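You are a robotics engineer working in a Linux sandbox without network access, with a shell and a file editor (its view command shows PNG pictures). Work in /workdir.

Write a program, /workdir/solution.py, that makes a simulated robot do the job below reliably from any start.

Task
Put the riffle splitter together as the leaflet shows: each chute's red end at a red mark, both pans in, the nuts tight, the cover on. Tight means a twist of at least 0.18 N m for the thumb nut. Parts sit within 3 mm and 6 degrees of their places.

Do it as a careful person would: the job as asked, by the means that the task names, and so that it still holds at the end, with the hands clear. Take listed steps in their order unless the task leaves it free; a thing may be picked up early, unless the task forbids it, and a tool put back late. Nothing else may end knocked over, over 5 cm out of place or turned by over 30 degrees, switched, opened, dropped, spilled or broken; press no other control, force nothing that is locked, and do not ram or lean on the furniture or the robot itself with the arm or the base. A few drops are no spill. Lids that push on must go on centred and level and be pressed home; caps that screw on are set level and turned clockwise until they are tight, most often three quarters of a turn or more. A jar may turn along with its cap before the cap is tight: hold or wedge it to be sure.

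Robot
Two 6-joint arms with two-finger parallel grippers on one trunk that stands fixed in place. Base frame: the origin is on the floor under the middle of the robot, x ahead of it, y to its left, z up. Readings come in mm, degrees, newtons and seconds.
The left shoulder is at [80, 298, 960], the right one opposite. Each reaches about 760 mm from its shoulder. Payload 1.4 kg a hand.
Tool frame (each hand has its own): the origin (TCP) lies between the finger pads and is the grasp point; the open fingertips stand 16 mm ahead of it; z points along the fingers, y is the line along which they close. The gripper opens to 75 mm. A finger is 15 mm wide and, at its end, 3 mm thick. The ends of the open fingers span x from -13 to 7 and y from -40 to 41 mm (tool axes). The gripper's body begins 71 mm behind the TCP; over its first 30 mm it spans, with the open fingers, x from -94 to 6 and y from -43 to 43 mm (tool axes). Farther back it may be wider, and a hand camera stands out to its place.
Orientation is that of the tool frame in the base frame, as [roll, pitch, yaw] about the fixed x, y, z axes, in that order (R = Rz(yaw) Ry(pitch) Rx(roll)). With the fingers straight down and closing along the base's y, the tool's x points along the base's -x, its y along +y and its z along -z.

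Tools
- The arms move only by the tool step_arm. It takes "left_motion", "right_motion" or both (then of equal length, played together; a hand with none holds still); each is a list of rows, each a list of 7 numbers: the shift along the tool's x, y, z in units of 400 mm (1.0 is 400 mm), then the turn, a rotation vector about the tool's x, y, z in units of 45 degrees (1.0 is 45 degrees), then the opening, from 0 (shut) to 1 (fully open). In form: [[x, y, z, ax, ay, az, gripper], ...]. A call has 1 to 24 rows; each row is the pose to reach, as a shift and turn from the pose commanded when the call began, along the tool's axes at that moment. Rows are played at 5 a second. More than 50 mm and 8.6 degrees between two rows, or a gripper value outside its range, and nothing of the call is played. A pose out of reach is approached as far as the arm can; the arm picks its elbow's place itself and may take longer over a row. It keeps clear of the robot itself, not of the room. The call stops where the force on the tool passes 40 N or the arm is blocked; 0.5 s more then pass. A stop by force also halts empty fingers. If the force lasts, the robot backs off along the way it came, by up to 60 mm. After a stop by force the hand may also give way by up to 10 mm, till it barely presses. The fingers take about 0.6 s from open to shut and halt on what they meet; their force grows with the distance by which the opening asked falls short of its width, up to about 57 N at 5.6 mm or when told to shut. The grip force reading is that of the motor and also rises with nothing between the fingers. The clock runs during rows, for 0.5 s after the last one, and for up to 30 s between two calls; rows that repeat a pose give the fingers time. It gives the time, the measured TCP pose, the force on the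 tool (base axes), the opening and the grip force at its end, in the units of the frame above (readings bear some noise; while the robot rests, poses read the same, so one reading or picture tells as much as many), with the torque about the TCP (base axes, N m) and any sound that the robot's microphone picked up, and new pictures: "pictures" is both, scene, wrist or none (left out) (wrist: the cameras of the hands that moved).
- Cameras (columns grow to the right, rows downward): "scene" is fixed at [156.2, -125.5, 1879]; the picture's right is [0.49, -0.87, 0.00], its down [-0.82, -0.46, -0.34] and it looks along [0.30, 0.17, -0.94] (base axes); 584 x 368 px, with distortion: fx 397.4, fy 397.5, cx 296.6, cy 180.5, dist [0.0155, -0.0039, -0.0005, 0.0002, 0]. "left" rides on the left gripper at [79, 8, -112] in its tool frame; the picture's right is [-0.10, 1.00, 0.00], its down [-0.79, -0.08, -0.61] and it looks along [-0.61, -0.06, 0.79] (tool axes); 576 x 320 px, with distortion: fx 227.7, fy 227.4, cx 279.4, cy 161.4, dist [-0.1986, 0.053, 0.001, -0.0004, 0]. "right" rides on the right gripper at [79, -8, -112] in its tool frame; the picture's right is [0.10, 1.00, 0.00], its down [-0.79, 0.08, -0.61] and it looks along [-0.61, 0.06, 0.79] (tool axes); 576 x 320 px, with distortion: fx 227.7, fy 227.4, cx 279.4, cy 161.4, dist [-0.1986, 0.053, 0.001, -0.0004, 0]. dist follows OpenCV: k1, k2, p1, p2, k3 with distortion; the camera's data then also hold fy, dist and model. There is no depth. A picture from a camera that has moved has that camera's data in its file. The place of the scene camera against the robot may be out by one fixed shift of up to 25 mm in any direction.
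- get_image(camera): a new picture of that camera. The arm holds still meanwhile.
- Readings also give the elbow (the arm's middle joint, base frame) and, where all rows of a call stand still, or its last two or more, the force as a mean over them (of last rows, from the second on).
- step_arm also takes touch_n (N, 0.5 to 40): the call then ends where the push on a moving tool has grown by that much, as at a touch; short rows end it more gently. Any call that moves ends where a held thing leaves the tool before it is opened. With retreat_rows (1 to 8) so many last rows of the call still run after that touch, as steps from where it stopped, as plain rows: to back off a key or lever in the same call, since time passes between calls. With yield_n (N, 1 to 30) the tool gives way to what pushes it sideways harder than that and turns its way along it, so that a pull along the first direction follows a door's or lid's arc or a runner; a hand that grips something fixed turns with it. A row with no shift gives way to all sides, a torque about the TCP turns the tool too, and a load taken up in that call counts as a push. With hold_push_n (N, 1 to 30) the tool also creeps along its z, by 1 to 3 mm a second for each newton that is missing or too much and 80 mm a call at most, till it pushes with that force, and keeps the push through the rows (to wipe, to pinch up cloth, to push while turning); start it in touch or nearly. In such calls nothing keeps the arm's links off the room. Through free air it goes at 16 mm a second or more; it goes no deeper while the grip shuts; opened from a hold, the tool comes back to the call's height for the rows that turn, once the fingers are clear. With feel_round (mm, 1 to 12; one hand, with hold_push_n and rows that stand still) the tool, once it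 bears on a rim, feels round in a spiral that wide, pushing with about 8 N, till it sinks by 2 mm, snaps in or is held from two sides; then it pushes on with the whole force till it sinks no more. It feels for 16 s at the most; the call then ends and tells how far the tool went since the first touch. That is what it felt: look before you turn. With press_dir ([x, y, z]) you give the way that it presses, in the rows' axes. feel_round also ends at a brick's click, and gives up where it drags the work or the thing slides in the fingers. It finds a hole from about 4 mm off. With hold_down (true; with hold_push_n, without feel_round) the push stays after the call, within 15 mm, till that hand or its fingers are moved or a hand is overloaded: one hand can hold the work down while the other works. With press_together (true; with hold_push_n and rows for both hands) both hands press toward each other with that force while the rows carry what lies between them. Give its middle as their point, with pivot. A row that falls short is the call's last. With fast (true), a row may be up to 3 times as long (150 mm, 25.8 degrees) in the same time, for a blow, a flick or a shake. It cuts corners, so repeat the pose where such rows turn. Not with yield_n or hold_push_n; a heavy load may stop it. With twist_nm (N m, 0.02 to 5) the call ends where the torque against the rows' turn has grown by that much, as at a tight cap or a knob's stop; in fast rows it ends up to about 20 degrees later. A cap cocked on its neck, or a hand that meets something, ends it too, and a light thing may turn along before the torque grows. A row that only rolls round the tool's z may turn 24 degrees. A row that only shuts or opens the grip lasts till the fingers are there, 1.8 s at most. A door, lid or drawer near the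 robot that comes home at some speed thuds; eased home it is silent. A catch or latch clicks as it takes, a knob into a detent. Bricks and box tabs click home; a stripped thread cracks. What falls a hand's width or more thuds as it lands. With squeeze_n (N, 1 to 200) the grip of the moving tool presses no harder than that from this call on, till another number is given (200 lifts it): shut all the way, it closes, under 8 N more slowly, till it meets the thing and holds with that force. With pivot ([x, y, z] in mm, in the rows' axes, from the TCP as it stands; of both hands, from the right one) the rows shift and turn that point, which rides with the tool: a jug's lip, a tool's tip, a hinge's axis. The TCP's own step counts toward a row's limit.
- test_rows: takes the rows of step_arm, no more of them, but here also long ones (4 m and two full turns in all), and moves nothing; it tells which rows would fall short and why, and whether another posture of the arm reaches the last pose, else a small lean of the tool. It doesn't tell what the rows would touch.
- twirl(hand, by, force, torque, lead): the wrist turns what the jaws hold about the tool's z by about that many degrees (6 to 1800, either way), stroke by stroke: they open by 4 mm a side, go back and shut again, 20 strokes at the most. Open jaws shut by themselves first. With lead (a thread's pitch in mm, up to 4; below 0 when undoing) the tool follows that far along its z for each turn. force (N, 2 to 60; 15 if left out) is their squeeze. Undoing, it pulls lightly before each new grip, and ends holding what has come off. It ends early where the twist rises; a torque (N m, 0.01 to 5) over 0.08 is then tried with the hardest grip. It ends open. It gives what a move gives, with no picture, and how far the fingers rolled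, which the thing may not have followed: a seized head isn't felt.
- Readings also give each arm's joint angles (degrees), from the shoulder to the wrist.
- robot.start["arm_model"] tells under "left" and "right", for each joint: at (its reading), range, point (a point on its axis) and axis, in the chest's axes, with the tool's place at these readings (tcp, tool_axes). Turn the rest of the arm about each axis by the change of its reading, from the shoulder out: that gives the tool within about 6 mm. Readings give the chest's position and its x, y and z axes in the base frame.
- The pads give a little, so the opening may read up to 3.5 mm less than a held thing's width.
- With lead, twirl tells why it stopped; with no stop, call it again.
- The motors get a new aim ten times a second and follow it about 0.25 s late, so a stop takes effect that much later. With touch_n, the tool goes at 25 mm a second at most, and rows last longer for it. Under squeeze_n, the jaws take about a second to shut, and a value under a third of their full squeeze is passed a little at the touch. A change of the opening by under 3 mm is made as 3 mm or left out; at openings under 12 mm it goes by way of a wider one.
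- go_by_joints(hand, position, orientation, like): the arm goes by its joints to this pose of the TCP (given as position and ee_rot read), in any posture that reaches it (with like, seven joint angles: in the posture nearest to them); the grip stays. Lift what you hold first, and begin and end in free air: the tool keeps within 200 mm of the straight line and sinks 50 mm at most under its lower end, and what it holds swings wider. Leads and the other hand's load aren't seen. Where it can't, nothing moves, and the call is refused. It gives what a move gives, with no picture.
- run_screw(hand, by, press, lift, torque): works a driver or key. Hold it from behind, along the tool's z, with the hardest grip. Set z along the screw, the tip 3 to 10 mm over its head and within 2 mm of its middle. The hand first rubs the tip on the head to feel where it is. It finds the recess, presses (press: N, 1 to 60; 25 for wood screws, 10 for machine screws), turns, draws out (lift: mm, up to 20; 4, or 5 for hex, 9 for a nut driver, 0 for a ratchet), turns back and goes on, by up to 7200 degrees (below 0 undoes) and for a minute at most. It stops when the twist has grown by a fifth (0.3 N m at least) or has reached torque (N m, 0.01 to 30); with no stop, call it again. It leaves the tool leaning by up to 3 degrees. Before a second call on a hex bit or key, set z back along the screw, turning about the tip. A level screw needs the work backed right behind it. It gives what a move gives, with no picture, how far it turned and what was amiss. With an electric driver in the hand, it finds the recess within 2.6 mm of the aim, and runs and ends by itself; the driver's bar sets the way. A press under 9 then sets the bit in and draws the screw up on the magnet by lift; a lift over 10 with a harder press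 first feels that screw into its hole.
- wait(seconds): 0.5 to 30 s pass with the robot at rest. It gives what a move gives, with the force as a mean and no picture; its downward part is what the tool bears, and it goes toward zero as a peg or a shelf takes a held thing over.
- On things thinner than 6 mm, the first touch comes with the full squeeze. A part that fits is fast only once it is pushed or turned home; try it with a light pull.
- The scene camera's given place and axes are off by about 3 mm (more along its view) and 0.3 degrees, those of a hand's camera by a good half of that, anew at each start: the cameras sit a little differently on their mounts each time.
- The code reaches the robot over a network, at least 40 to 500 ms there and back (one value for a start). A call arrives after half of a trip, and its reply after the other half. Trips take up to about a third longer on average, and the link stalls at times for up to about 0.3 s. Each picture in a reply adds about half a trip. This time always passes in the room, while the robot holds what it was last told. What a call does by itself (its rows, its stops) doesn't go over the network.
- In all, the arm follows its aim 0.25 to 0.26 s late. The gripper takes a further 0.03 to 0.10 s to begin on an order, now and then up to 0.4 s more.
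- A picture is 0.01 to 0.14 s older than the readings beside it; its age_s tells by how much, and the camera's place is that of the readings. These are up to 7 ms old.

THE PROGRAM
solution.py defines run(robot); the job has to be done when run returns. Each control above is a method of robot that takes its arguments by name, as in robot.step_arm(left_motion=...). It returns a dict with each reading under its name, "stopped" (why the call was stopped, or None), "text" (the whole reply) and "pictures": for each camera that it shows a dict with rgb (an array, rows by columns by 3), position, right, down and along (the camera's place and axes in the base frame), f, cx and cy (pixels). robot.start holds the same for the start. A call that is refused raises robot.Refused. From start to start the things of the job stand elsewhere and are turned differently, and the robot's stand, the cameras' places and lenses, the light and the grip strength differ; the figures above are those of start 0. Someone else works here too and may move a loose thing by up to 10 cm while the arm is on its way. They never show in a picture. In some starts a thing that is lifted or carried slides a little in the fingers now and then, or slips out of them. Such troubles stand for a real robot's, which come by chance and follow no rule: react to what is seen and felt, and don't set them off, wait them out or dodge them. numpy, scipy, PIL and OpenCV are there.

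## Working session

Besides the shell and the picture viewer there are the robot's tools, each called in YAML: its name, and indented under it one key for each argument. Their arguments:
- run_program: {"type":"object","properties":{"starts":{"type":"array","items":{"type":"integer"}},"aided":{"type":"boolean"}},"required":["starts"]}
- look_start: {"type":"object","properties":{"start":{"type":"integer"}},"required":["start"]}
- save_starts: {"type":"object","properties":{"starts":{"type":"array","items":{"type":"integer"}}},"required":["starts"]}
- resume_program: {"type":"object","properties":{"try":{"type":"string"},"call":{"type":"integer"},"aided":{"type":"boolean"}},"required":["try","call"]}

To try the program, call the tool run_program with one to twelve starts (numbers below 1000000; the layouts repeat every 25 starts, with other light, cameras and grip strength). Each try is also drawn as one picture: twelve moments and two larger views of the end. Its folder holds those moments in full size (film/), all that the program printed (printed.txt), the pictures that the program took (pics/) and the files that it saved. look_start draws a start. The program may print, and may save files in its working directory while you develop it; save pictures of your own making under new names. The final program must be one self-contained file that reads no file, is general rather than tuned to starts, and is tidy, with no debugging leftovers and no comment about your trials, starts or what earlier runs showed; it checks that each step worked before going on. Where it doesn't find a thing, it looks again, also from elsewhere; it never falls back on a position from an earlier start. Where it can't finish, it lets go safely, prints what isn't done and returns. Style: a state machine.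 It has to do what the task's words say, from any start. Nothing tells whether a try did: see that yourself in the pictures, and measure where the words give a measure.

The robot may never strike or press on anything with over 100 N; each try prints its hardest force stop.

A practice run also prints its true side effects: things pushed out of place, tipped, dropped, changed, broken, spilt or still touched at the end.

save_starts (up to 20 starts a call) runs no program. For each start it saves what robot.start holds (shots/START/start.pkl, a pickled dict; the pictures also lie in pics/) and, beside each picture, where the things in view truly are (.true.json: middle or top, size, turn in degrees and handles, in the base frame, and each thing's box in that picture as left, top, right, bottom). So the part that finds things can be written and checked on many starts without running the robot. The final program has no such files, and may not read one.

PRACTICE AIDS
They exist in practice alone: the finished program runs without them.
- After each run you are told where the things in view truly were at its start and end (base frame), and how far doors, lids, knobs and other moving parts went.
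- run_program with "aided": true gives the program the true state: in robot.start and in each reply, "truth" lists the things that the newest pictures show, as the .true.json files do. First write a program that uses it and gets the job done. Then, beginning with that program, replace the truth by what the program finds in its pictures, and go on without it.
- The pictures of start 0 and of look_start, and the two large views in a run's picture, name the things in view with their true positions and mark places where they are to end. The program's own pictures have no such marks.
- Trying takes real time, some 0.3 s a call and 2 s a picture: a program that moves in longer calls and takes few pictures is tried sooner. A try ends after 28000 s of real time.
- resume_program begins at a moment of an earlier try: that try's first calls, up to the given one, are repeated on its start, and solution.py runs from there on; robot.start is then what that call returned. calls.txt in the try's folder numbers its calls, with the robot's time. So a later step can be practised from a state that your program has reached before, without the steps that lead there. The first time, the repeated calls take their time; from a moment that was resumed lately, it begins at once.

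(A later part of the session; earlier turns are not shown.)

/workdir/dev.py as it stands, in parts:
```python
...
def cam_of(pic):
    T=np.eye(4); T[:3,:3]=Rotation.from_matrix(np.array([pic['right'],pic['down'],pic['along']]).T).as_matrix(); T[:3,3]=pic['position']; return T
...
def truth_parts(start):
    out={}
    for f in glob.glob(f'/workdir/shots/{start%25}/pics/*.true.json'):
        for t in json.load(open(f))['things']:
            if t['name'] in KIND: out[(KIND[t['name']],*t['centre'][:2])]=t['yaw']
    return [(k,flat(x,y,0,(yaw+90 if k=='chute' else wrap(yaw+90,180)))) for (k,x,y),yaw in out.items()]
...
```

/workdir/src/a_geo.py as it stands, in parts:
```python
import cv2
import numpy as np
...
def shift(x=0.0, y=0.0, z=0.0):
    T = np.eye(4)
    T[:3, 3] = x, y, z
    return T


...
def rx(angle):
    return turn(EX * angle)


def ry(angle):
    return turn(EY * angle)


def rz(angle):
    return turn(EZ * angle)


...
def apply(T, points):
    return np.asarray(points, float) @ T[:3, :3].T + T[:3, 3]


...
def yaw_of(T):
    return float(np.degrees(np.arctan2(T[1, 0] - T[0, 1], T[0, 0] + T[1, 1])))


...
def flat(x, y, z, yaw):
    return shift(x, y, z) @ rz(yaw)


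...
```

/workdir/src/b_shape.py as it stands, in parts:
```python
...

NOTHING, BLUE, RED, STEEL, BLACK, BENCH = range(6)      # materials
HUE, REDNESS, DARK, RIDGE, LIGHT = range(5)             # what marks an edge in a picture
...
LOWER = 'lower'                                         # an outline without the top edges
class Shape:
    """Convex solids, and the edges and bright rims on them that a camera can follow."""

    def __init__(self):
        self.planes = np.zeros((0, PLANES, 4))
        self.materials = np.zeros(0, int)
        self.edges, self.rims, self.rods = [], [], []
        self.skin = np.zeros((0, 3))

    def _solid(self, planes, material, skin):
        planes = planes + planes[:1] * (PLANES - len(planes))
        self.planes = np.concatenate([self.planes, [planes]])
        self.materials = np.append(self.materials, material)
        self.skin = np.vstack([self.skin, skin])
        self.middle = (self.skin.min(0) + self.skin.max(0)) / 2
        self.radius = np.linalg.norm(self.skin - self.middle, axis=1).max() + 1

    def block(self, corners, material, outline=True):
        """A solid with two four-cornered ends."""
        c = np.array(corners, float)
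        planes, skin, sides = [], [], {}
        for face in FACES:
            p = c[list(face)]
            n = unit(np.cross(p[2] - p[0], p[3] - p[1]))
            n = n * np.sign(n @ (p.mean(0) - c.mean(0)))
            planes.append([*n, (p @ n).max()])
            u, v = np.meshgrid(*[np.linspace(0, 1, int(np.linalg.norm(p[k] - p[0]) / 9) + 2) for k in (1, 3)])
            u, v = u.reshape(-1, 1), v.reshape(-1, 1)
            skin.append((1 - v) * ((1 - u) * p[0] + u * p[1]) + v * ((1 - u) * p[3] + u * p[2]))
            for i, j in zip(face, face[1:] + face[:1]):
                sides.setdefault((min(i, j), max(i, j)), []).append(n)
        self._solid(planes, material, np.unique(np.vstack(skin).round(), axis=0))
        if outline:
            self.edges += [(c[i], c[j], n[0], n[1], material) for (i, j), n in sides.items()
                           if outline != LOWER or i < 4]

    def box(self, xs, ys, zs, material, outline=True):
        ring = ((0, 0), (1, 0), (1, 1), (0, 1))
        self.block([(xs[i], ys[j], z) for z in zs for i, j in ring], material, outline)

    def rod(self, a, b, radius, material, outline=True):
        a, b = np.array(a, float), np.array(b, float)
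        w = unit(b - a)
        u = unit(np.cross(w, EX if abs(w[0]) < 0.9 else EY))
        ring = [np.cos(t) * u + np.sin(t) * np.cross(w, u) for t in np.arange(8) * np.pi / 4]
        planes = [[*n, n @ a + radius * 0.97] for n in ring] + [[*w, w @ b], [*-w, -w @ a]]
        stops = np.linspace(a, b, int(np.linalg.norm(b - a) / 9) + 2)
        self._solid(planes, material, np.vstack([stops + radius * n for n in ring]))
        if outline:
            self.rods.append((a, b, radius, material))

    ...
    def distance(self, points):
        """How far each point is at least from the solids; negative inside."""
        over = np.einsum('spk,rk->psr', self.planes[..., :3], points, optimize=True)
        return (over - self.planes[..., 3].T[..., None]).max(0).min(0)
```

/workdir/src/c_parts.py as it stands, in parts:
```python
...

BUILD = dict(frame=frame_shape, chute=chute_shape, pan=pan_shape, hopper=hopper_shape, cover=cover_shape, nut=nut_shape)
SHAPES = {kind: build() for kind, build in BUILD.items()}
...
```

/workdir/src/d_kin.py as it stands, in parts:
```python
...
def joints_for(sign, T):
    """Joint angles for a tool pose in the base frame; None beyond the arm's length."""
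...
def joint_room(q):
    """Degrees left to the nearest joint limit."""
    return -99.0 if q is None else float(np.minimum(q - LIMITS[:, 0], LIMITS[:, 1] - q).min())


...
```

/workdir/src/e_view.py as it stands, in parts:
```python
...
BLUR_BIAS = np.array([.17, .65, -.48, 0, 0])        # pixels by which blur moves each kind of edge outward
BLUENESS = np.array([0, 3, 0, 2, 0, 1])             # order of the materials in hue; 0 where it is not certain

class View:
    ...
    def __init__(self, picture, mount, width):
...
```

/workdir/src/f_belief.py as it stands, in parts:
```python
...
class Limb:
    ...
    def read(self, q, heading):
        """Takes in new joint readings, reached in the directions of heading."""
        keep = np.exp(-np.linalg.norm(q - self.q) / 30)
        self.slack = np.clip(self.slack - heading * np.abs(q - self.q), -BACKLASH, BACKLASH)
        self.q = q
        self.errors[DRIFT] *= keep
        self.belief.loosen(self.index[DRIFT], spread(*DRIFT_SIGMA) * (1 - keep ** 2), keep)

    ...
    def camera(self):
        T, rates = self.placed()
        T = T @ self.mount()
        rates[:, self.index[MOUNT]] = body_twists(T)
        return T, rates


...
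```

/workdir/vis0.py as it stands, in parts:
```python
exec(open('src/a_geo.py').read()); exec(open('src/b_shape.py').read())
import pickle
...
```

View /workdir/tmp/a.png

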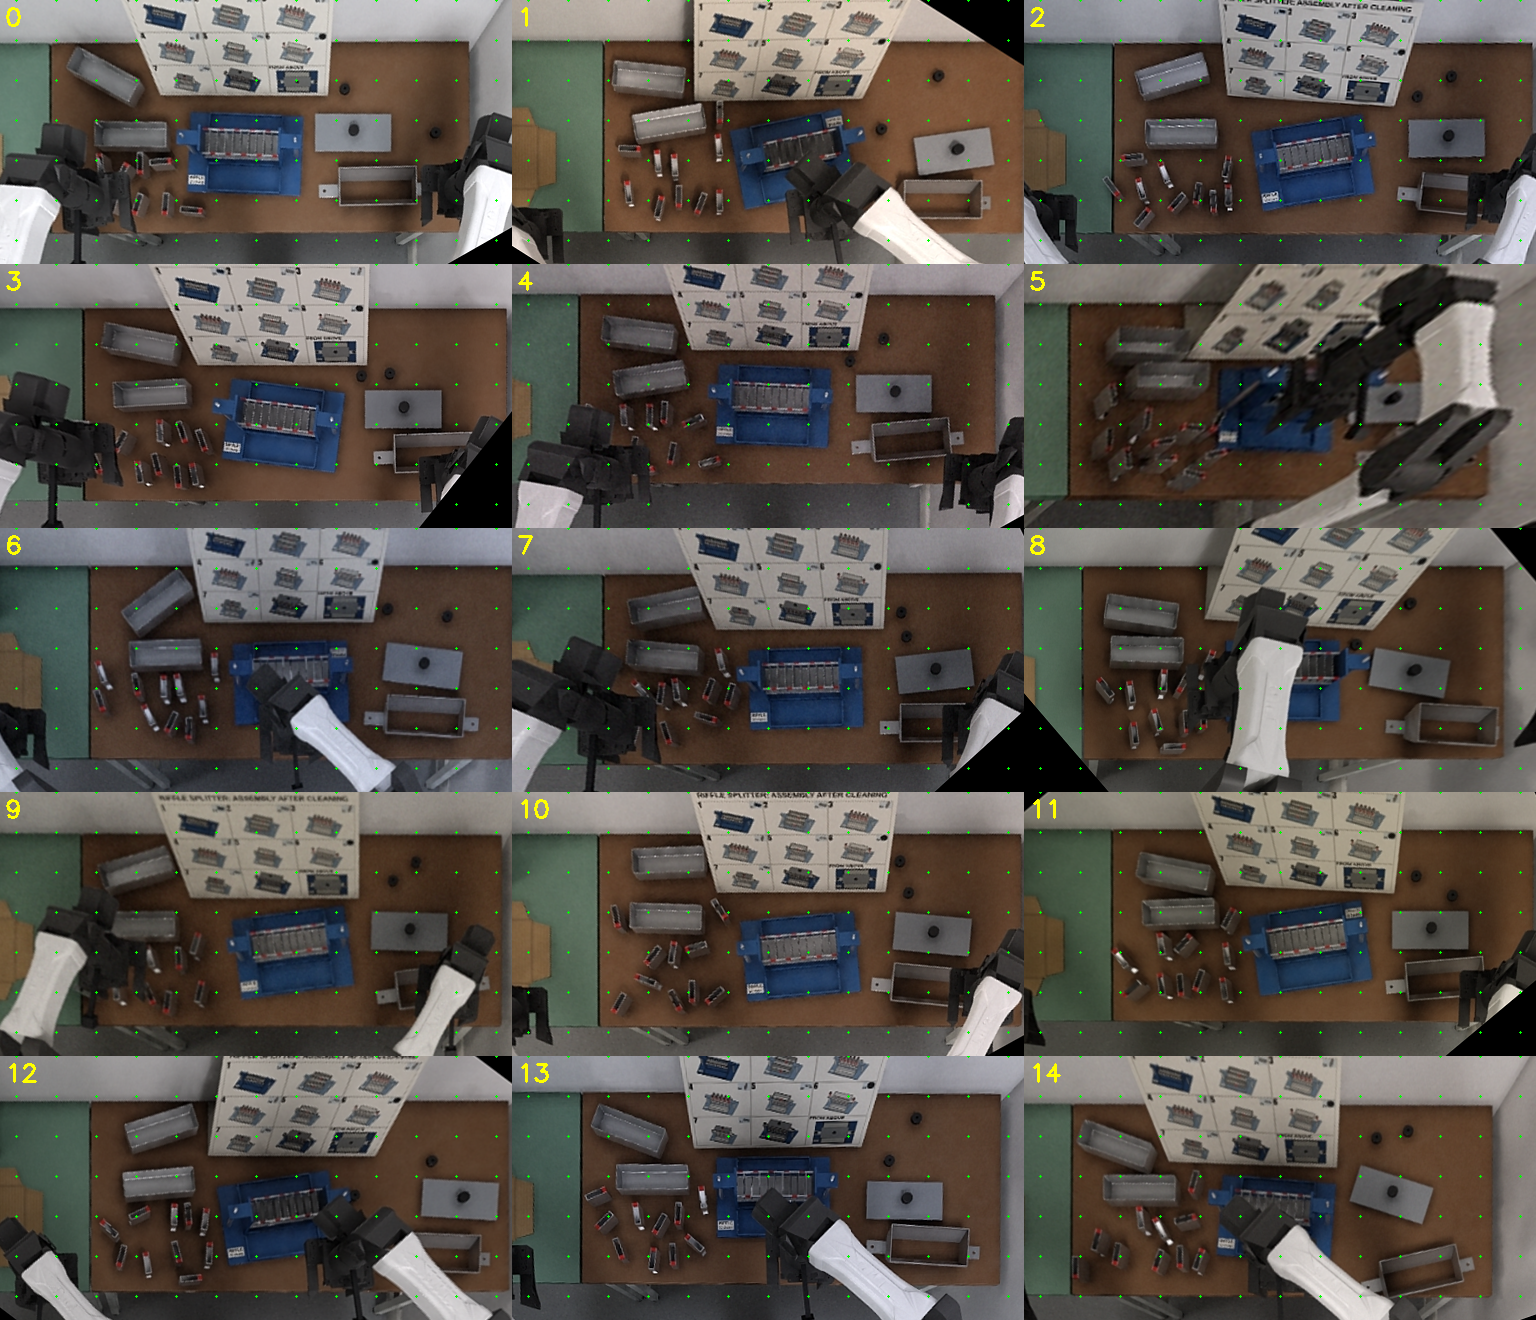

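```bash
cd /workdir; cat > t13.py <<'E'
exec(open('dev.py').read())
from scipy.optimize import least_squares
for st in (0,2,9,10,11,12,13,4,3,7):
    r=pickle.load(open(f'shots/{st}/start.pkl','rb')); p=r['pictures']['scene']
    T=shift(z=-740)@cam_of(p); K=np.array([[p['f'],0,p['cx']],[0,p['fy'],p['cy']],[0,0,1]])
    def proj(P): return cv2.projectPoints(apply(inv(T),P),np.zeros(3),np.zeros(3),K,np.array(p['dist'],float))[0].reshape(-1,2)
    if st in (0,10):
        im=cv2.resize(p['rgb'][:260,200:520,::-1],None,fx=4,fy=4,interpolation=cv2.INTER_CUBIC); cv2.imwrite(f'tmp/o{st}.png',im)
cv2.imwrite('tmp/a.png',cv2.imread('tmp/o0.png'))
E
python3 t13.py
```

```text
(no output)
```

View /workdir/tmp/a.png

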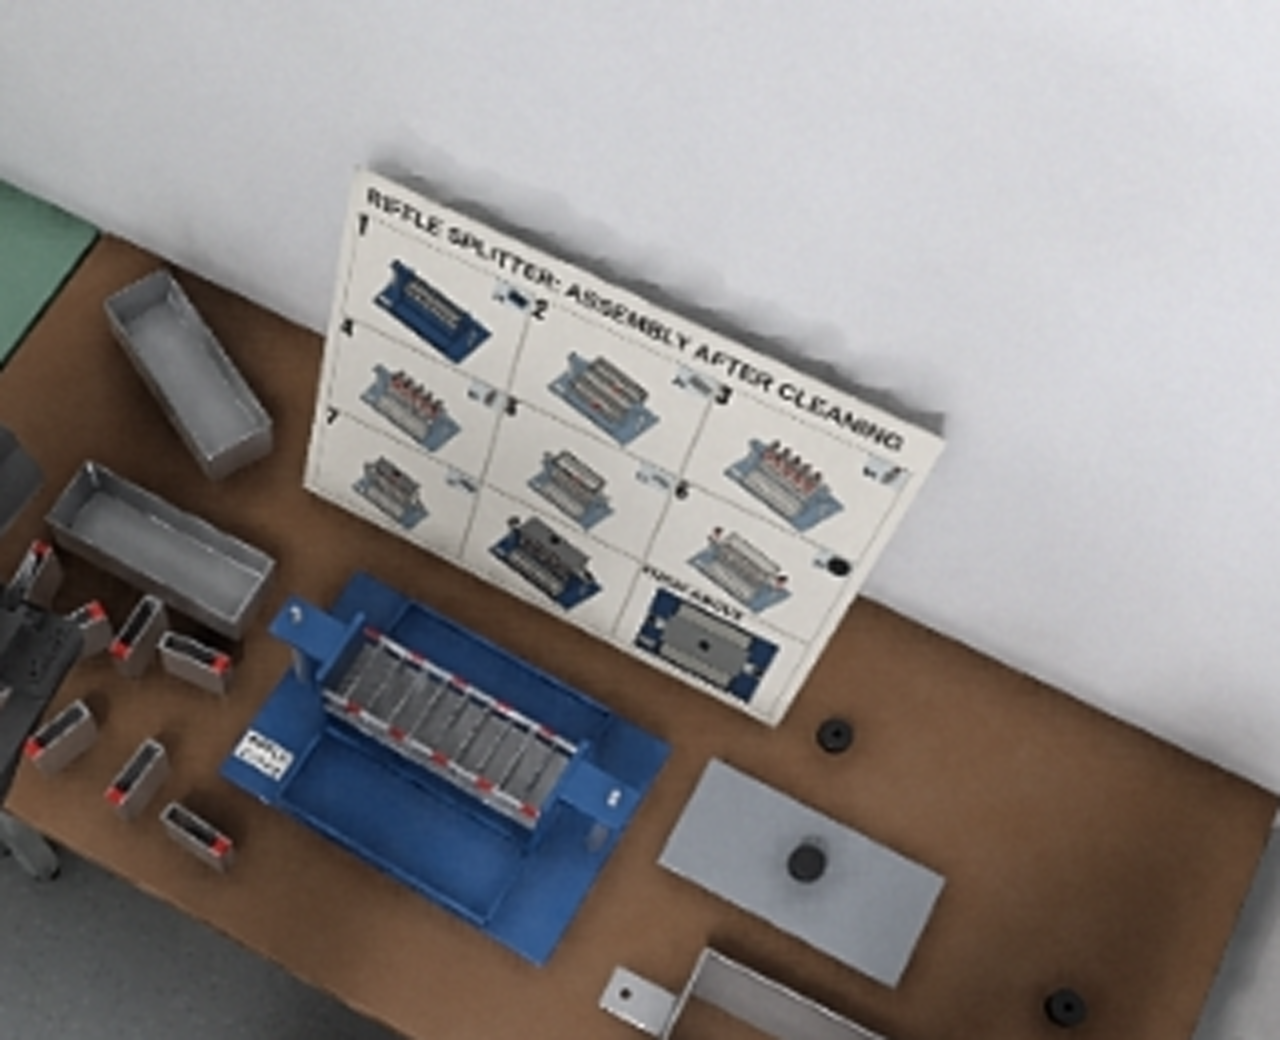

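```bash
cd /workdir; cat > t13.py <<'E'
exec(open('dev.py').read())
from scipy.optimize import least_squares
r=pickle.load(open(f'shots/0/start.pkl','rb')); p=r['pictures']['scene']
T=shift(z=-740)@cam_of(p); K=np.array([[p['f'],0,p['cx']],[0,p['fy'],p['cy']],[0,0,1]])
def proj(P): return cv2.projectPoints(apply(inv(T),P),np.zeros(3),np.zeros(3),K,np.array(p['dist'],float))[0].reshape(-1,2)
g=(np.array([(358,168),(945,438),(303,487),(777,727)])+.5)/4-.5+[200,0]
def f(x):
    return (proj(apply(flat(x[0],x[1],4,x[2])@ry(x[3]),[(0,x[4],x[5]),(0,-x[4],x[5]),(0,x[4],0),(0,-x[4],0)]))-g).ravel()
s=least_squares(f,[660,30,0,20,210,320]); print(s.x,s.fun)
E
python3 t13.py
```

```text
[661.19  30.12   0.18  20.12 208.2  292.11] [ 0.07  0.    0.31  0.2  -0.15  0.13 -0.32 -0.36]
```

```bash
cd /workdir; cat > t14.py <<'E'
exec(open('dev.py').read())
for st in (25,29):
    L=pickle.load(open(f'runs/009_start{st}/log.pkl','rb'))
    print(st)
    for l in L[0:14]+L[56:70]: print(l[0],l[1],l[2],'dq',(l[5]-l[3]).round(1),'lag',l[6]-l[5])
E
python3 t14.py
```

```text
25
400 4 0 dq [-1.3 -1.9 -0.6  2.2  1.9 -1.7] lag [-0.29 -1.48 -0.72  0.35  0.41 -0.71]
400 4 0 dq [ 0.5  5.8 -1.  -3.9 -3.9  1.1] lag [ 0.32  0.98 -0.77 -0.58 -0.72  0.63]
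400 4 0 dq [-0.3 -8.4  4.   2.7  1.8 -1. ] lag [-0.17 -0.85  0.07  0.4   0.39 -0.51]
400 4 0 dq [ 1.9  4.1  3.2 -6.4 -0.5  4.4] lag [ 0.11  1.09  0.59 -0.48 -0.6   0.34]
400 4 0 dq [ -2.5   0.1 -10.    9.1  -0.4  -2.8] lag [-0.14  1.19 -0.87  0.23 -0.43 -0.3 ]
400 4 0 dq [ 3.5  2.4  6.  -6.7  2.1  3.2] lag [ 0.38  1.26  0.26 -0.3   0.68  0.77]
400 4 0 dq [-2.5 -6.3  0.   6.1 -2.9 -2.3] lag [-0.17 -1.17 -0.88  0.59 -0.53 -0.64]
400 4 2 dq [ 1.5  3.  -5.5  2.5  1.9  1. ] lag [ 0.4   1.29 -1.25  0.59  0.58  0.46]
400 4 2 dq [ -1.5  -0.7  11.3 -12.2   1.5  -1.6] lag [-0.16 -1.28  0.67 -0.58  0.41 -0.48]
400 4 2 dq [ 3.1 -0.1 -9.8 13.  -0.4  1.9] lag [ 0.5   1.26 -1.51  0.93 -0.41  0.71]
400 4 2 dq [ 0.6  3.9  4.6 -8.9 -0.5 -0.1] lag [ 0.33  1.    0.6  -0.45 -0.67 -0.66]
400 4 2 dq [-2.2 -6.9 -1.2  5.3  1.5 -2.1] lag [-0.26 -0.99 -0.74  0.56  0.36 -0.39]
400 4 2 dq [-1.7  8.9 -2.6 -5.1 -4.   1. ] lag [-0.27  1.2  -0.85 -0.23 -0.56  0.37]
400 4 2 dq [-1.3 -2.7 -4.9  8.9  0.6 -4.1] lag [-0.37 -1.42 -0.74  0.46  0.37 -0.78]
500 8 0 dq [  0.9   6.7 -13.1   6.6   1.9   0.4] lag [ 0.3   1.89 -1.72  1.12  0.67  0.4 ]
500 8 0 dq [  0.6  -4.5  18.1 -12.3  -1.8   0.2] lag [ 0.08 -1.44  0.09 -0.32 -0.53  0.24]
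500 8 0 dq [-1.7 -1.1 -5.5  6.9  0.2 -2.7] lag [-0.17 -1.65 -1.06  0.83  0.63 -0.64]
500 8 0 dq [ 0.6 -0.1  5.8 -6.7 -0.7 -0.3] lag [ 0.09 -1.49  1.48 -1.37 -0.78 -0.6 ]
500 8 0 dq [  0.3  12.6 -31.2  20.5   0.7   2.6] lag [ 0.3   1.85 -1.93  1.45  0.39  0.58]
500 8 0 dq [  0.2 -12.   31.6 -20.6   0.7   0.4] lag [ 0.31 -2.04  1.19 -1.3   0.51  0.5 ]
500 8 0 dq [ 0.2 -1.1 -6.   5.6  0.5  1.4] lag [ 0.32 -1.55 -1.23  0.84  0.36  0.49]
500 8 2 dq [-2.3  5.1 -9.8  7.  -0.9 -2.4] lag [-0.24  2.01 -2.05  1.19 -0.53 -0.54]
500 8 2 dq [  1.5  -5.2  17.7 -14.8  -1.1  -2. ] lag [ 0.41 -1.6   0.56 -0.59 -0.21 -0.41]
500 8 2 dq [ -0.4   2.4 -12.2  10.6   1.3  -0.1] lag [-0.14  1.61 -1.48  0.9   0.72 -0.33]
500 8 2 dq [-1.4  4.2 -0.7 -2.7 -2.6  2.8] lag [-0.19  1.56 -1.5  -0.2  -0.48  0.57]
500 8 2 dq [ 1.3 -2.1 -3.4  3.4  0.8 -0.6] lag [ 0.29 -1.76 -0.38  0.5   0.48 -0.61]
500 8 2 dq [  0.1  -2.1  14.3 -11.4  -1.8  -2.2] lag [ 0.28 -1.53  0.33 -0.33 -0.26 -0.46]
500 8 2 dq [  1.5   0.8 -13.7  14.7   2.2   1.1] lag [ 0.29  1.75 -1.93  1.26  0.55  0.52]
29
400 4 0 dq [-0.7 -1.8 -0.8  2.   1.9 -1.5] lag [-0.22 -1.43 -0.53  0.24  0.69 -0.56]
400 4 0 dq [ 0.3  5.6 -0.6 -4.1 -3.5  1.2] lag [ 0.18  1.19 -1.03 -0.46 -0.85  0.42]
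400 4 0 dq [-0.4 -7.5  3.   3.   1.3 -1.2] lag [-0.22 -1.52  0.92  0.16  0.79 -0.51]
400 4 0 dq [ 1.6  3.6  4.2 -6.7 -0.2  4.1] lag [ 0.39  0.98  0.55 -0.48 -0.54  0.63]
400 4 0 dq [ -2.1   0.1 -10.    8.8  -0.4  -2.3] lag [-0.21  1.1  -1.    0.59 -0.35 -0.46]
400 4 0 dq [ 3.3  2.2  5.9 -6.4  2.   3.2] lag [ 0.52  1.33  0.27 -0.24  0.84  0.62]
400 4 0 dq [-2.1 -6.1  0.1  6.  -2.5 -2.6] lag [-0.41 -1.3  -0.94  0.65 -0.7  -0.47]
400 4 2 dq [ 1.   3.2 -6.1  3.   1.6  0.9] lag [ 0.63  1.01 -0.77  0.24  0.71  0.7 ]
400 4 2 dq [ -1.1  -1.   12.  -12.5   1.4  -1.4] lag [-0.24 -1.24  0.53 -0.63  0.64 -0.42]
400 4 2 dq [  2.8   0.4 -10.8  13.6   0.1   2.2] lag [ 0.58  0.85 -0.64  0.25  0.58  0.48]
400 4 2 dq [ 0.4  3.6  5.1 -9.3 -0.7 -0.5] lag [ 0.56  0.82  0.93 -0.71 -0.48 -0.59]
400 4 2 dq [-2.  -6.9 -0.9  4.9  1.1 -2.1] lag [-0.3  -1.25 -0.8   0.72  0.7  -0.3 ]
400 4 2 dq [-1.6  8.7 -2.6 -4.6 -3.7  1. ] lag [-0.38  1.15 -0.95 -0.49 -0.59  0.49]
400 4 2 dq [-1.4 -2.8 -4.8  8.7  0.4 -4. ] lag [-0.37 -1.36 -0.98  0.44  0.53 -0.69]
500 8 0 dq [  0.7   6.9 -12.5   5.8   2.   -0.1] lag [ 0.49  1.66 -1.68  1.46  0.92 -0.68]
500 8 0 dq [  0.3  -4.4  17.4 -11.5  -1.4   0.2] lag [ 0.53 -1.78  0.78 -0.85 -0.64  0.48]
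500 8 0 dq [-1.  -2.1 -4.1  6.   0.2 -2.8] lag [-0.32 -1.09 -1.75  1.25  0.63 -0.35]
500 8 0 dq [ 0.3  0.   6.4 -6.9 -1.3 -0.2] lag [ 0.27  1.36  0.25 -0.69 -0.34 -0.42]
500 8 0 dq [  0.3  13.6 -33.2  21.5   1.    2.9] lag [ 0.42  1.44 -1.14  1.09  0.55  0.52]
500 8 0 dq [  0.3 -12.4  32.2 -20.8   0.6   0.6] lag [ 0.4  -2.03  1.46 -1.46  0.72  0.17]
500 8 0 dq [-0.  -1.  -6.3  5.8  0.2  1. ] lag [ 0.63 -1.55 -0.68  0.5   0.89  0.59]
500 8 2 dq [ -2.1   5.7 -10.2   7.2  -0.4  -2.4] lag [-0.2   1.34 -1.03  0.64 -0.44 -0.45]
500 8 2 dq [  1.5  -5.7  18.3 -14.8  -0.7  -1.7] lag [ 0.46 -1.8   0.95 -1.19 -0.54 -0.63]
500 8 2 dq [ -0.3   2.  -11.8  10.1   0.6  -0.7] lag [-0.13  1.75 -1.57  0.81  1.05 -0.17]
500 8 2 dq [-1.3  4.5 -0.9 -2.7 -2.3  3.2] lag [-0.35  1.43 -1.39 -0.29 -0.45  0.49]
500 8 2 dq [ 0.8 -2.2 -2.7  3.3  0.5 -0.9] lag [ 0.63 -1.79 -0.95  0.59  0.84 -0.33]
500 8 2 dq [  0.3  -2.   13.4 -10.9  -1.1  -1.7] lag [ 0.41 -1.78  0.66 -0.78 -0.59 -0.69]
500 8 2 dq [  1.5   0.6 -13.6  14.5   1.6   0.9] lag [ 0.5   1.71 -1.72  1.1   0.75  0.49]
```

```bash
cd /workdir; python3 - <<'E'
import re
s=open('src/b_shape.py').read()
s=s.replace("""        self.middle = (self.skin.min(0) + self.skin.max(0)) / 2
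""","""        self.low, self.high = self.skin.min(0), self.skin.max(0)
        self.middle = (self.low + self.high) / 2
""")
s=s.replace("""    def __init__(self):
        self.planes""","""    def __init__(self, grain=9):
        self.grain = grain
        self.planes""").replace("p[0]) / 9) + 2","p[0]) / self.grain) + 2").replace("(b - a) / 9) + 2","(b - a) / self.grain) + 2")
s=s.replace("np.unique(np.vstack(skin).round(), axis=0)","np.unique(np.vstack(skin).round(1), axis=0)")
s+='''
def clearance(movers, obstacles, enough=30.0):
    """Least distance, up to enough, from placed shapes to the bench and to other placed shapes."""
    for a, A in movers:
        enough = min(enough, (a.skin @ A[2, :3]).min() + A[2, 3] if a.lowest else enough)
        middle = apply(A, a.middle)
        for b, B in obstacles:
            inside = (middle - B[:3, 3]) @ B[:3, :3]
            if np.linalg.norm(inside - inside.clip(b.low, b.high)) > a.radius + enough:
                continue
            local = inv(B) @ A
            for points, solid in ((apply(local, a.skin), b), (apply(inv(local), b.skin), a)):
                points = points[((points > solid.low - enough) & (points < solid.high + enough)).all(1)]
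                if len(points):
                    enough = min(enough, solid.distance(points).min())
            if enough < -3:
                return enough
    return enough

'''
s=s.replace("(a.skin @ A[2, :3]).min() + A[2, 3] if a.lowest else enough","(a.skin @ A[2, :3]).min() + A[2, 3]")
open('src/b_shape.py','w').write(s)
s=open('src/c_parts.py').read()
s=s.replace("BUILD = dict(","""def leaflet_shape(d=D):
    s = Shape(60)
    s.block([(x, y, z) for z, near in ((0, 0), (280, 101)) for x, y in ((near, -210), (130, -210), (130, 210), (near, 210))],
            PAPER, LOWER)
    return s


BUILD = dict(leaflet=leaflet_shape, """)
s+='''
def finger_shape(side):
    s = Shape(7)
    steps = ((16, -8, 3), (-12.5, -29, 7.3), (-40, -55, 18.7), (-58, -94, 20))
    rings = [[(6.5, 0, z), (back, 0, z), (back, side * thick, z), (6.5, side * thick, z)] for z, back, thick in steps]
    for lower, upper in zip(rings, rings[1:]):
        s.block(lower + upper, BLACK, False)
    return s


def palm_shape():
    """The gripper's body and the wrist, with some room to spare."""
    s = Shape(14)
    s.box((-97, 8), (-45, 45), (-104, -53), BLACK, False)
    s.rod((-44, 0, -104), (-44, 0, -205), 38, BLACK, False)
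    return s


def camera_shape(sign):
    s = Shape(12)
    s.box((69, 105), (9 * sign - 18, 9 * sign + 18), (-140, -102), BLACK, False)
    s.rod((-10, 0, -122), (72, 0, -122), 11, BLACK, False)
    return s


FINGERS = {side: finger_shape(side) for side in (1, -1)}
CAMERAS = {sign: camera_shape(sign) for sign in (1, -1)}
PALM = palm_shape()


def hand_pieces(sign, tool, width):
    return ([(FINGERS[side], tool @ shift(y=side * width / 2)) for side in (1, -1)]
            + [(PALM, tool), (CAMERAS[sign], tool)])

'''
open('src/c_parts.py','w').write(s)
s=open('src/b_shape.py').read()
s=s.replace("NOTHING, BLUE, RED, STEEL, BLACK, BENCH = range(6)     ","NOTHING, BLUE, PAPER, STEEL, BLACK, BENCH = range(6)   ")
open('src/b_shape.py','w').write(s)
s=open('src/e_view.py').read()
s=s.replace("np.array([0, 3, 0, 2, 0, 1])","np.array([0, 3, 2, 2, 0, 1])")
open('src/e_view.py','w').write(s)
E
cat > t13.py <<'E'
exec(open('dev.py').read())
out={}
for st in range(25):
    r=pickle.load(open(f'shots/{st}/start.pkl','rb')); p=r['pictures']['scene']
    T=shift(z=-740)@cam_of(p)
    X,Y=np.meshgrid(np.arange(200,900,2.),np.arange(-700,700,2.),indexing='ij')
    P=apply(inv(T),np.c_[X.ravel(),Y.ravel(),np.zeros(X.size)])
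    px=cv2.projectPoints(P,np.zeros(3),np.zeros(3),np.array([[p['f'],0,p['cx']],[0,p['fy'],p['cy']],[0,0,1]]),np.array(p['dist'],float))[0].reshape(*X.shape,2)
    im=cv2.GaussianBlur(cv2.remap(p['rgb'],px.astype(np.float32),None,cv2.INTER_CUBIC).astype(np.float32),(0,0),1)
    R,G,B=im.transpose(2,0,1); s=im.sum(-1)+15
    bench=((R-B)/s>.09)&((R-G)/s>.05)
    F=[T for k,T in truth_parts(st) if k=='frame'][0]; fx,fy=F[:2,3]
    blue=(B-R)/s>.15; blue&=(abs(X-fx)<125)&(abs(Y-fy)<170)
    rows=bench.sum(1); xs=X[rows>40,0]; cols=bench.sum(0); ys=Y[0,cols>25]
    paper=(s>np.percentile(s[bench],50)*1.5)&~bench&(X>fx+60)&(X<xs.max()-10)&(abs(Y-fy)<300)&(R>B)
    n,lab,stt,c=cv2.connectedComponentsWithStats(cv2.morphologyEx(paper.astype(np.uint8),cv2.MORPH_OPEN,np.ones((3,3))))
    m=lab==1+stt[1:,4].argmax(); lx=X[m.sum(1)>25,0].min() if (m.sum(1)>25).any() else 0; sel=m&(X<lx+25)
    print(st,'frame',fx,fy,round(yaw_of(F)),'bench x',xs.min(),xs.max(),'y',ys.min(),ys.max(),'leaf',lx,lx-fx,xs.max()-lx,(Y[sel].min()-fy,Y[sel].max()-fy) if sel.any() else 0)
    out[st]=dict(front=xs.min(),back=xs.max(),right=ys.min(),leaf=lx)
pickle.dump(out,open('tmp/room.pkl','wb'))
E
python3 t13.py | sed 's/np.float64//g'
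```

```text
0 frame 513.0 34.0 -2 bench x 318.0 794.0 y -532.0 698.0 leaf 662.0 149.0 132.0 ((-214.0), (216.0))
1 frame 500.0 -49.0 12 bench x 316.0 798.0 y -640.0 698.0 leaf 658.0 158.0 140.0 ((-197.0), (233.0))
2 frame 494.0 -76.0 9 bench x 316.0 790.0 y -628.0 698.0 leaf 644.0 150.0 146.0 ((-218.0), (208.0))
3 frame 503.0 -72.0 -7 bench x 308.0 790.0 y -626.0 698.0 leaf 648.0 145.0 142.0 ((-204.0), (230.0))
4 frame 561.0 -16.0 -2 bench x 352.0 824.0 y -566.0 698.0 leaf 686.0 125.0 138.0 ((-212.0), (216.0))
5 frame 524.0 16.0 -1 bench x 306.0 804.0 y -524.0 698.0 leaf 664.0 140.0 140.0 ((-102.0), (214.0))
6 frame 502.0 -76.0 2 bench x 324.0 802.0 y -638.0 698.0 leaf 0 -502.0 802.0 0
7 frame 504.0 -85.0 1 bench x 310.0 786.0 y -634.0 698.0 leaf 648.0 144.0 138.0 ((-205.0), (225.0))
8 frame 508.0 -20.0 0 bench x 320.0 804.0 y -558.0 698.0 leaf 650.0 142.0 154.0 ((-236.0), (206.0))
9 frame 498.0 -104.0 8 bench x 312.0 796.0 y -614.0 698.0 leaf 636.0 138.0 160.0 ((-152.0), (276.0))
10 frame 489.0 -77.0 5 bench x 312.0 796.0 y -632.0 698.0 leaf 652.0 163.0 144.0 ((-219.0), (211.0))
11 frame 499.0 -72.0 9 bench x 324.0 806.0 y -632.0 698.0 leaf 652.0 153.0 154.0 ((-214.0), (208.0))
12 frame 499.0 -46.0 9 bench x 308.0 786.0 y -632.0 698.0 leaf 652.0 153.0 134.0 ((-264.0), (164.0))
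13 frame 533.0 -6.0 1 bench x 330.0 808.0 y -578.0 698.0 leaf 674.0 141.0 134.0 ((-234.0), (196.0))
14 frame 505.0 12.0 -4 bench x 298.0 780.0 y -530.0 698.0 leaf 626.0 121.0 154.0 ((-154.0), (272.0))
15 frame 484.0 -81.0 4 bench x 310.0 792.0 y -618.0 698.0 leaf 656.0 172.0 136.0 ((-201.0), (229.0))
16 frame 517.0 39.0 -3 bench x 304.0 778.0 y -516.0 698.0 leaf 642.0 125.0 136.0 ((-215.0), (215.0))
17 frame 488.0 -43.0 -6 bench x 320.0 796.0 y -624.0 698.0 leaf 644.0 156.0 152.0 ((-239.0), (85.0))
18 frame 477.0 -39.0 0 bench x 272.0 748.0 y -582.0 698.0 leaf 612.0 135.0 136.0 ((37.0), (233.0))
19 frame 478.0 26.0 1 bench x 320.0 804.0 y -526.0 698.0 leaf 664.0 186.0 140.0 ((-216.0), (212.0))
20 frame 485.0 -56.0 0 bench x 300.0 772.0 y -580.0 428.0 leaf 0 -485.0 772.0 0
21 frame 527.0 38.0 5 bench x 326.0 804.0 y -518.0 698.0 leaf 668.0 141.0 136.0 ((-220.0), (210.0))
22 frame 526.0 27.0 2 bench x 304.0 786.0 y -534.0 698.0 leaf 650.0 124.0 136.0 ((-197.0), (231.0))
23 frame 505.0 -81.0 5 bench x 294.0 772.0 y -610.0 698.0 leaf 630.0 125.0 142.0 ((-209.0), (241.0))
24 frame 532.0 -14.0 -11 bench x 362.0 840.0 y -566.0 698.0 leaf 678.0 146.0 162.0 ((-210.0), (228.0))
```

```bash
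cd /workdir; cat > src/g_grips.py <<'E'
# ---------------------------------------------------------------- ways to hold each part
# A grip is the tool's pose on the part, the width between the pads, the opening to come with, and a cost.

Grip = namedtuple('Grip', 'pose width opening cost')
FINGERTIP = 16.0


def hold(tip, yaw, lean, roll=0.0):
    """Tool pose with the middle of the fingertips at tip; a lean points the fingers away from the camera."""
    return shift(*tip) @ rz(yaw) @ rx(roll) @ ry(-lean) @ DOWN @ shift(z=-FINGERTIP)


def both_ways(grips):
    return grips + [grip._replace(pose=rz(180) @ grip.pose) for grip in grips]


def chute_grips():
    leans = (-45, -30, -15, 0, 10, 20, 30, 38, 45, 55)
    faces = [Grip(hold((x, 0, 37), 0, lean), 14.5, opening, abs(lean - 8) / 30 + abs(x) / 15 + (opening < 30) / 2)
             for lean in leans for x in (0, -12) for opening in (34, 26)]
    ends = [Grip(hold((0, 0, 37), 90, lean), 52, 68, 1 + abs(lean) / 30) for lean in leans]
    return both_ways(faces + ends)


def pan_grips():
    leans = (0, 8, 15, 22, 30, 38, 45, 52)
    ends = [Grip(hold((x, y, 24), 0, lean), 1.2, 22, lean / 60 + abs(x) / 30)
            for lean in leans for x in (-12, 0, 12, 20) for y in (86.2, -86.2)]
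    sides = [Grip(hold((x, y, 24), 90, lean, np.sign(x) * 3.4), 1.2, 22, 0.5 + lean / 60 + abs(y) / 100)
             for lean in leans for x in (27.7, -27.7) for y in (-60, -30, 0, 30, 60)]
    return both_ways(ends + sides)


GRIPS = dict(chute=chute_grips(), pan=pan_grips())
E
sed -i 's/^import cv2/from collections import namedtuple\n\nimport cv2/' src/a_geo.py
cat >> dev.py <<'E'
ROOM=pickle.load(open('/workdir/tmp/room.pkl','rb'))
def room_of(st):
    r=ROOM[st%25]; F=[T for k,T in truth_parts(st) if k=='frame'][0]
    w=Shape(2000); w.box((r['back'],r['back']+100),(-900,900),(0,900),NOTHING,False); w.box((0,900),(r['right']-100,r['right']),(0,900),NOTHING,False)
    return w, flat(r['leaf'] or r['back']-140,F[1,3],0,0)
E
cat > f1.py <<'E'
exec(open('dev.py').read())
from collections import Counter
def ok(sign,T,obst,w,need=4):
    q=joints_for(sign,shift(z=740)@T)
    if joint_room(q)<4 or q[2]>168: return -50
    q=joints_for(sign,shift(z=770)@T)
    if joint_room(q)<4 or q[2]>168: return -50
    return clearance(hand_pieces(sign,T,w),obst,10)
t0=time.time()
for st in range(25):
    P=truth_parts(st); F=[T for k,T in P if k=='frame'][0]; w,L=room_of(st)
    fixed=[(SHAPES['frame'],F),(SHAPES['leaflet'],L),(w,np.eye(4))]
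    pans=sorted([T for k,T in P if k=='pan'],key=lambda T:T[0,3]); line=f'{st:2d} '
    G=GRIPS['pan']
    src=[np.array([ok(1,T@g.pose,fixed+[(SHAPES[k],U) for k,U in P if U is not T and k!='frame'],g.opening) for g in G]) for T in pans]
    line+=f'src {[(s>5).sum().item() for s in src]} '
    for X in (-62,62):
        for sign in (1,-1):
            dst=np.array([[ok(sign,F@flat(X,0,7.4,y)@g.pose,fixed,10) for g in G] for y in (0,180)]).max(0)
            line+=f'| X{X} {sign}: n={(dst>5).sum():3d} best {dst.max():4.0f} '
            if sign==1: line+=str([int(np.minimum(s,dst).max()) for s in src])
    print(line)
print(time.time()-t0)
E
python3 f1.py
```

```text
 0 src [30, 7] | X-62 1: n=134 best   10 [10, 10]| X-62 -1: n=126 best   10 | X62 1: n=  0 best    3 [2, -5]| X62 -1: n=  0 best   -3 
 1 src [70, 16] | X-62 1: n=102 best   10 [10, 10]| X-62 -1: n=160 best   10 | X62 1: n= 12 best   10 [2, -3]| X62 -1: n=  0 best    3 
 2 src [97, 5] | X-62 1: n= 94 best   10 [10, 10]| X-62 -1: n=152 best   10 | X62 1: n=  8 best    9 [-3, -3]| X62 -1: n=  2 best   10 
 3 src [91, 8] | X-62 1: n=124 best   10 [10, 10]| X-62 -1: n=132 best   10 | X62 1: n=  0 best   -3 [-3, -3]| X62 -1: n= 24 best   10 
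 4 src [57, 0] | X-62 1: n=118 best   10 [10, 2]| X-62 -1: n=126 best   10 | X62 1: n=  0 best   -3 [-3, -3]| X62 -1: n=  0 best   -3 
 5 src [73, 9] | X-62 1: n=130 best   10 [10, 10]| X-62 -1: n=126 best   10 | X62 1: n=  0 best   -3 [-3, -3]| X62 -1: n=  0 best   -3 
 6 src [64, 12] | X-62 1: n=110 best   10 [10, 9]| X-62 -1: n=138 best   10 | X62 1: n=  0 best   -3 [-3, -3]| X62 -1: n=  2 best   10 
 7 src [81, 4] | X-62 1: n=106 best   10 [10, 10]| X-62 -1: n=138 best   10 | X62 1: n=  0 best   -3 [-3, -3]| X62 -1: n=  4 best   10 
 8 src [72, 10] | X-62 1: n=128 best   10 [10, 10]| X-62 -1: n=132 best   10 | X62 1: n=  0 best   -3 [-3, -3]| X62 -1: n=  0 best    3 
 9 src [83, 6] | X-62 1: n= 84 best   10 [10, 10]| X-62 -1: n=162 best   10 | X62 1: n=  2 best    9 [-3, -3]| X62 -1: n=  2 best   10 
10 src [78, 1] | X-62 1: n=106 best   10 [10, 6]| X-62 -1: n=144 best   10 | X62 1: n=  4 best    9 [-3, -3]| X62 -1: n=  4 best   10 
11 src [66, 12] | X-62 1: n= 94 best   10 [10, 10]| X-62 -1: n=152 best   10 | X62 1: n=  6 best    9 [-3, -3]| X62 -1: n=  0 best    3 
12 src [93, 3] | X-62 1: n=112 best   10 [10, 9]| X-62 -1: n=148 best   10 | X62 1: n= 10 best   10 [2, -3]| X62 -1: n=  0 best    3 
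13 src [70, 9] | X-62 1: n=126 best   10 [10, 10]| X-62 -1: n=130 best   10 | X62 1: n=  0 best   -3 [-3, -3]| X62 -1: n=  0 best   -3 
14 src [60, 12] | X-62 1: n=134 best   10 [10, 10]| X-62 -1: n=128 best   10 | X62 1: n=  0 best    3 [2, -3]| X62 -1: n=  2 best    9 
15 src [70, 19] | X-62 1: n=108 best   10 [10, 10]| X-62 -1: n=144 best   10 | X62 1: n=  4 best    9 [-3, -3]| X62 -1: n=  6 best   10 
16 src [55, 4] | X-62 1: n=138 best   10 [10, 9]| X-62 -1: n=118 best   10 | X62 1: n=  0 best    3 [2, -5]| X62 -1: n=  0 best   -3 
17 src [81, 15] | X-62 1: n=130 best   10 [10, 10]| X-62 -1: n=132 best   10 | X62 1: n=  0 best   -3 [-3, -3]| X62 -1: n= 28 best   10 
18 src [159, 37] | X-62 1: n=130 best   10 [10, 10]| X-62 -1: n=132 best   10 | X62 1: n=  4 best    9 [2, 8]| X62 -1: n= 24 best   10 
19 src [100, 2] | X-62 1: n=132 best   10 [10, 10]| X-62 -1: n=130 best   10 | X62 1: n= 20 best   10 [10, -3]| X62 -1: n=  4 best    9 
20 src [75, 10] | X-62 1: n=126 best   10 [10, 10]| X-62 -1: n=134 best   10 | X62 1: n=  0 best    3 [2, -3]| X62 -1: n= 16 best   10 
21 src [67, 18] | X-62 1: n=130 best   10 [10, 10]| X-62 -1: n=126 best   10 | X62 1: n=  0 best    3 [2, -3]| X62 -1: n=  0 best   -3 
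22 src [55, 5] | X-62 1: n=130 best   10 [10, 10]| X-62 -1: n=126 best   10 | X62 1: n=  0 best    3 [2, -7]| X62 -1: n=  0 best   -3 
23 src [101, 3] | X-62 1: n= 96 best   10 [10, 8]| X-62 -1: n=148 best   10 | X62 1: n=  0 best   -3 [-3, -3]| X62 -1: n=  0 best    3 
24 src [15, 3] | X-62 1: n=142 best   10 [10, 10]| X-62 -1: n=126 best   10 | X62 1: n=  0 best   -3 [-3, -3]| X62 -1: n=  4 best    9 
43.10955572128296
```

```bash
cd /workdir; python3 - <<'E'
s=open('src/g_grips.py').read()
s=s.replace("    return both_ways(ends + sides)","""    corners = [Grip(flat(29, 86.5 * side, 42, -45 * side) @ rx(-3.5 * side) @ hold(((lean - 18) * 0.42, -7 * side, -17), 0, lean),
                    14, 34, 0.6 + lean / 60) for lean in leans[1:] for side in (1, -1)]
    return both_ways(corners)""")
open('src/g_grips.py','w').write(s)
s=open('f1.py').read()
s=s.replace("for X in (-62,62)","for X in (62,)").replace("fixed,10) for g","fixed,24) for g").replace("best {dst.max():4.0f} '","{[int(d) for d in dst[(sign<0):14:2]]} '")
s=s.replace("if sign==1: line+=str([int(np.minimum(s,dst).max()) for s in src])","if sign==1: line+=str([int(np.minimum(s,dst).max()) for s in src])")
open('f1.py','w').write(s)
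E
python3 f1.py
```

```text
 0 src [3, 0] | X62 1: n=  0 [-50, -50, -50, -3, -10, -10, -11] [-3, -50]| X62 -1: n=  0 [-50, -50, -50, -3, -10, -10, -11] 
 1 src [5, 0] | X62 1: n=  0 [-50, -50, 4, -3, -10, -10, -11] [4, -50]| X62 -1: n=  0 [-50, -50, -50, -3, -10, -10, -11] 
 2 src [6, 1] | X62 1: n=  0 [-50, -50, -50, -3, -10, -10, -11] [-3, -11]| X62 -1: n=  0 [-50, -50, -50, -3, -10, -10, -11] 
 3 src [2, 0] | X62 1: n=  0 [-50, -50, -50, -50, -10, -10, -11] [-10, -50]| X62 -1: n=  2 [-50, 8, 4, -3, -10, -10, -11] 
 4 src [4, 0] | X62 1: n=  0 [-50, -50, -50, -50, -50, -10, -11] [-10, -50]| X62 -1: n=  0 [-50, -50, -50, -50, -10, -10, -11] 
 5 src [2, 0] | X62 1: n=  0 [-50, -50, -50, -3, -10, -10, -11] [-3, -50]| X62 -1: n=  0 [-50, -50, -50, -3, -10, -10, -11] 
 6 src [5, 1] | X62 1: n=  0 [-50, -50, -50, -3, -10, -10, -11] [-3, -3]| X62 -1: n=  0 [-50, -50, 4, -3, -10, -10, -11] 
 7 src [5, 1] | X62 1: n=  0 [-50, -50, -50, -50, -10, -10, -11] [-10, -11]| X62 -1: n=  0 [-50, -50, 4, -3, -10, -10, -11] 
 8 src [7, 0] | X62 1: n=  0 [-50, -50, -50, -3, -10, -10, -11] [-3, -50]| X62 -1: n=  0 [-50, -50, -50, -3, -10, -10, -11] 
 9 src [11, 1] | X62 1: n=  0 [-50, -50, -50, -3, -10, -10, -11] [-3, -11]| X62 -1: n=  0 [-50, -50, 4, -3, -10, -10, -11] 
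10 src [2, 0] | X62 1: n=  0 [-50, -50, -50, -3, -10, -10, -11] [-3, -50]| X62 -1: n=  0 [-50, -50, 4, -3, -10, -10, -11] 
11 src [5, 0] | X62 1: n=  0 [-50, -50, -50, -3, -10, -10, -11] [-3, -50]| X62 -1: n=  0 [-50, -50, -50, -3, -10, -10, -11] 
12 src [5, 1] | X62 1: n=  0 [-50, -50, 4, -3, -10, -10, -11] [4, -11]| X62 -1: n=  0 [-50, -50, -50, -3, -10, -10, -11] 
13 src [5, 0] | X62 1: n=  0 [-50, -50, -50, -50, -10, -10, -11] [-10, -50]| X62 -1: n=  0 [-50, -50, -50, -50, -10, -10, -11] 
14 src [4, 1] | X62 1: n=  0 [-50, -50, -50, -3, -10, -10, -11] [-3, -50]| X62 -1: n=  0 [-50, -50, -50, -3, -10, -10, -11] 
15 src [0, 1] | X62 1: n=  0 [-50, -50, -50, -3, -10, -10, -11] [-3, -11]| X62 -1: n=  0 [-50, -50, 4, -3, -10, -10, -11] 
16 src [0, 0] | X62 1: n=  0 [-50, -50, -50, -3, -10, -10, -11] [-10, -50]| X62 -1: n=  0 [-50, -50, -50, -3, -10, -10, -11] 
17 src [4, 3] | X62 1: n=  0 [-50, -50, -50, -3, -10, -10, -11] [-3, -10]| X62 -1: n=  2 [-50, 8, 4, -3, -10, -10, -11] 
18 src [9, 2] | X62 1: n=  0 [-50, -50, 4, -3, -10, -10, -11] [4, -50]| X62 -1: n=  0 [-50, 4, 4, -3, -10, -10, -11] 
19 src [5, 0] | X62 1: n=  0 [-50, -50, 4, -3, -10, -10, -11] [4, -50]| X62 -1: n=  0 [-50, -50, 4, -3, -10, -10, -11] 
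20 src [6, 0] | X62 1: n=  0 [-50, -50, -50, -3, -10, -10, -11] [-3, -50]| X62 -1: n=  0 [-50, -50, 4, -3, -10, -10, -11] 
21 src [0, 0] | X62 1: n=  0 [-50, -50, -50, -3, -10, -10, -11] [-3, -50]| X62 -1: n=  0 [-50, -50, -50, -50, -10, -10, -11] 
22 src [4, 0] | X62 1: n=  0 [-50, -50, -50, -3, -10, -10, -11] [-3, -50]| X62 -1: n=  0 [-50, -50, -50, -50, -10, -10, -11] 
23 src [5, 0] | X62 1: n=  0 [-50, -50, -50, -3, -10, -10, -11] [-3, -50]| X62 -1: n=  0 [-50, -50, -50, -3, -10, -10, -11] 
24 src [0, 0] | X62 1: n=  0 [-50, -50, -50, -50, -50, -10, -11] [-10, -50]| X62 -1: n=  0 [-50, -50, -50, -3, -10, -10, -11] 
1.7842648029327393
```

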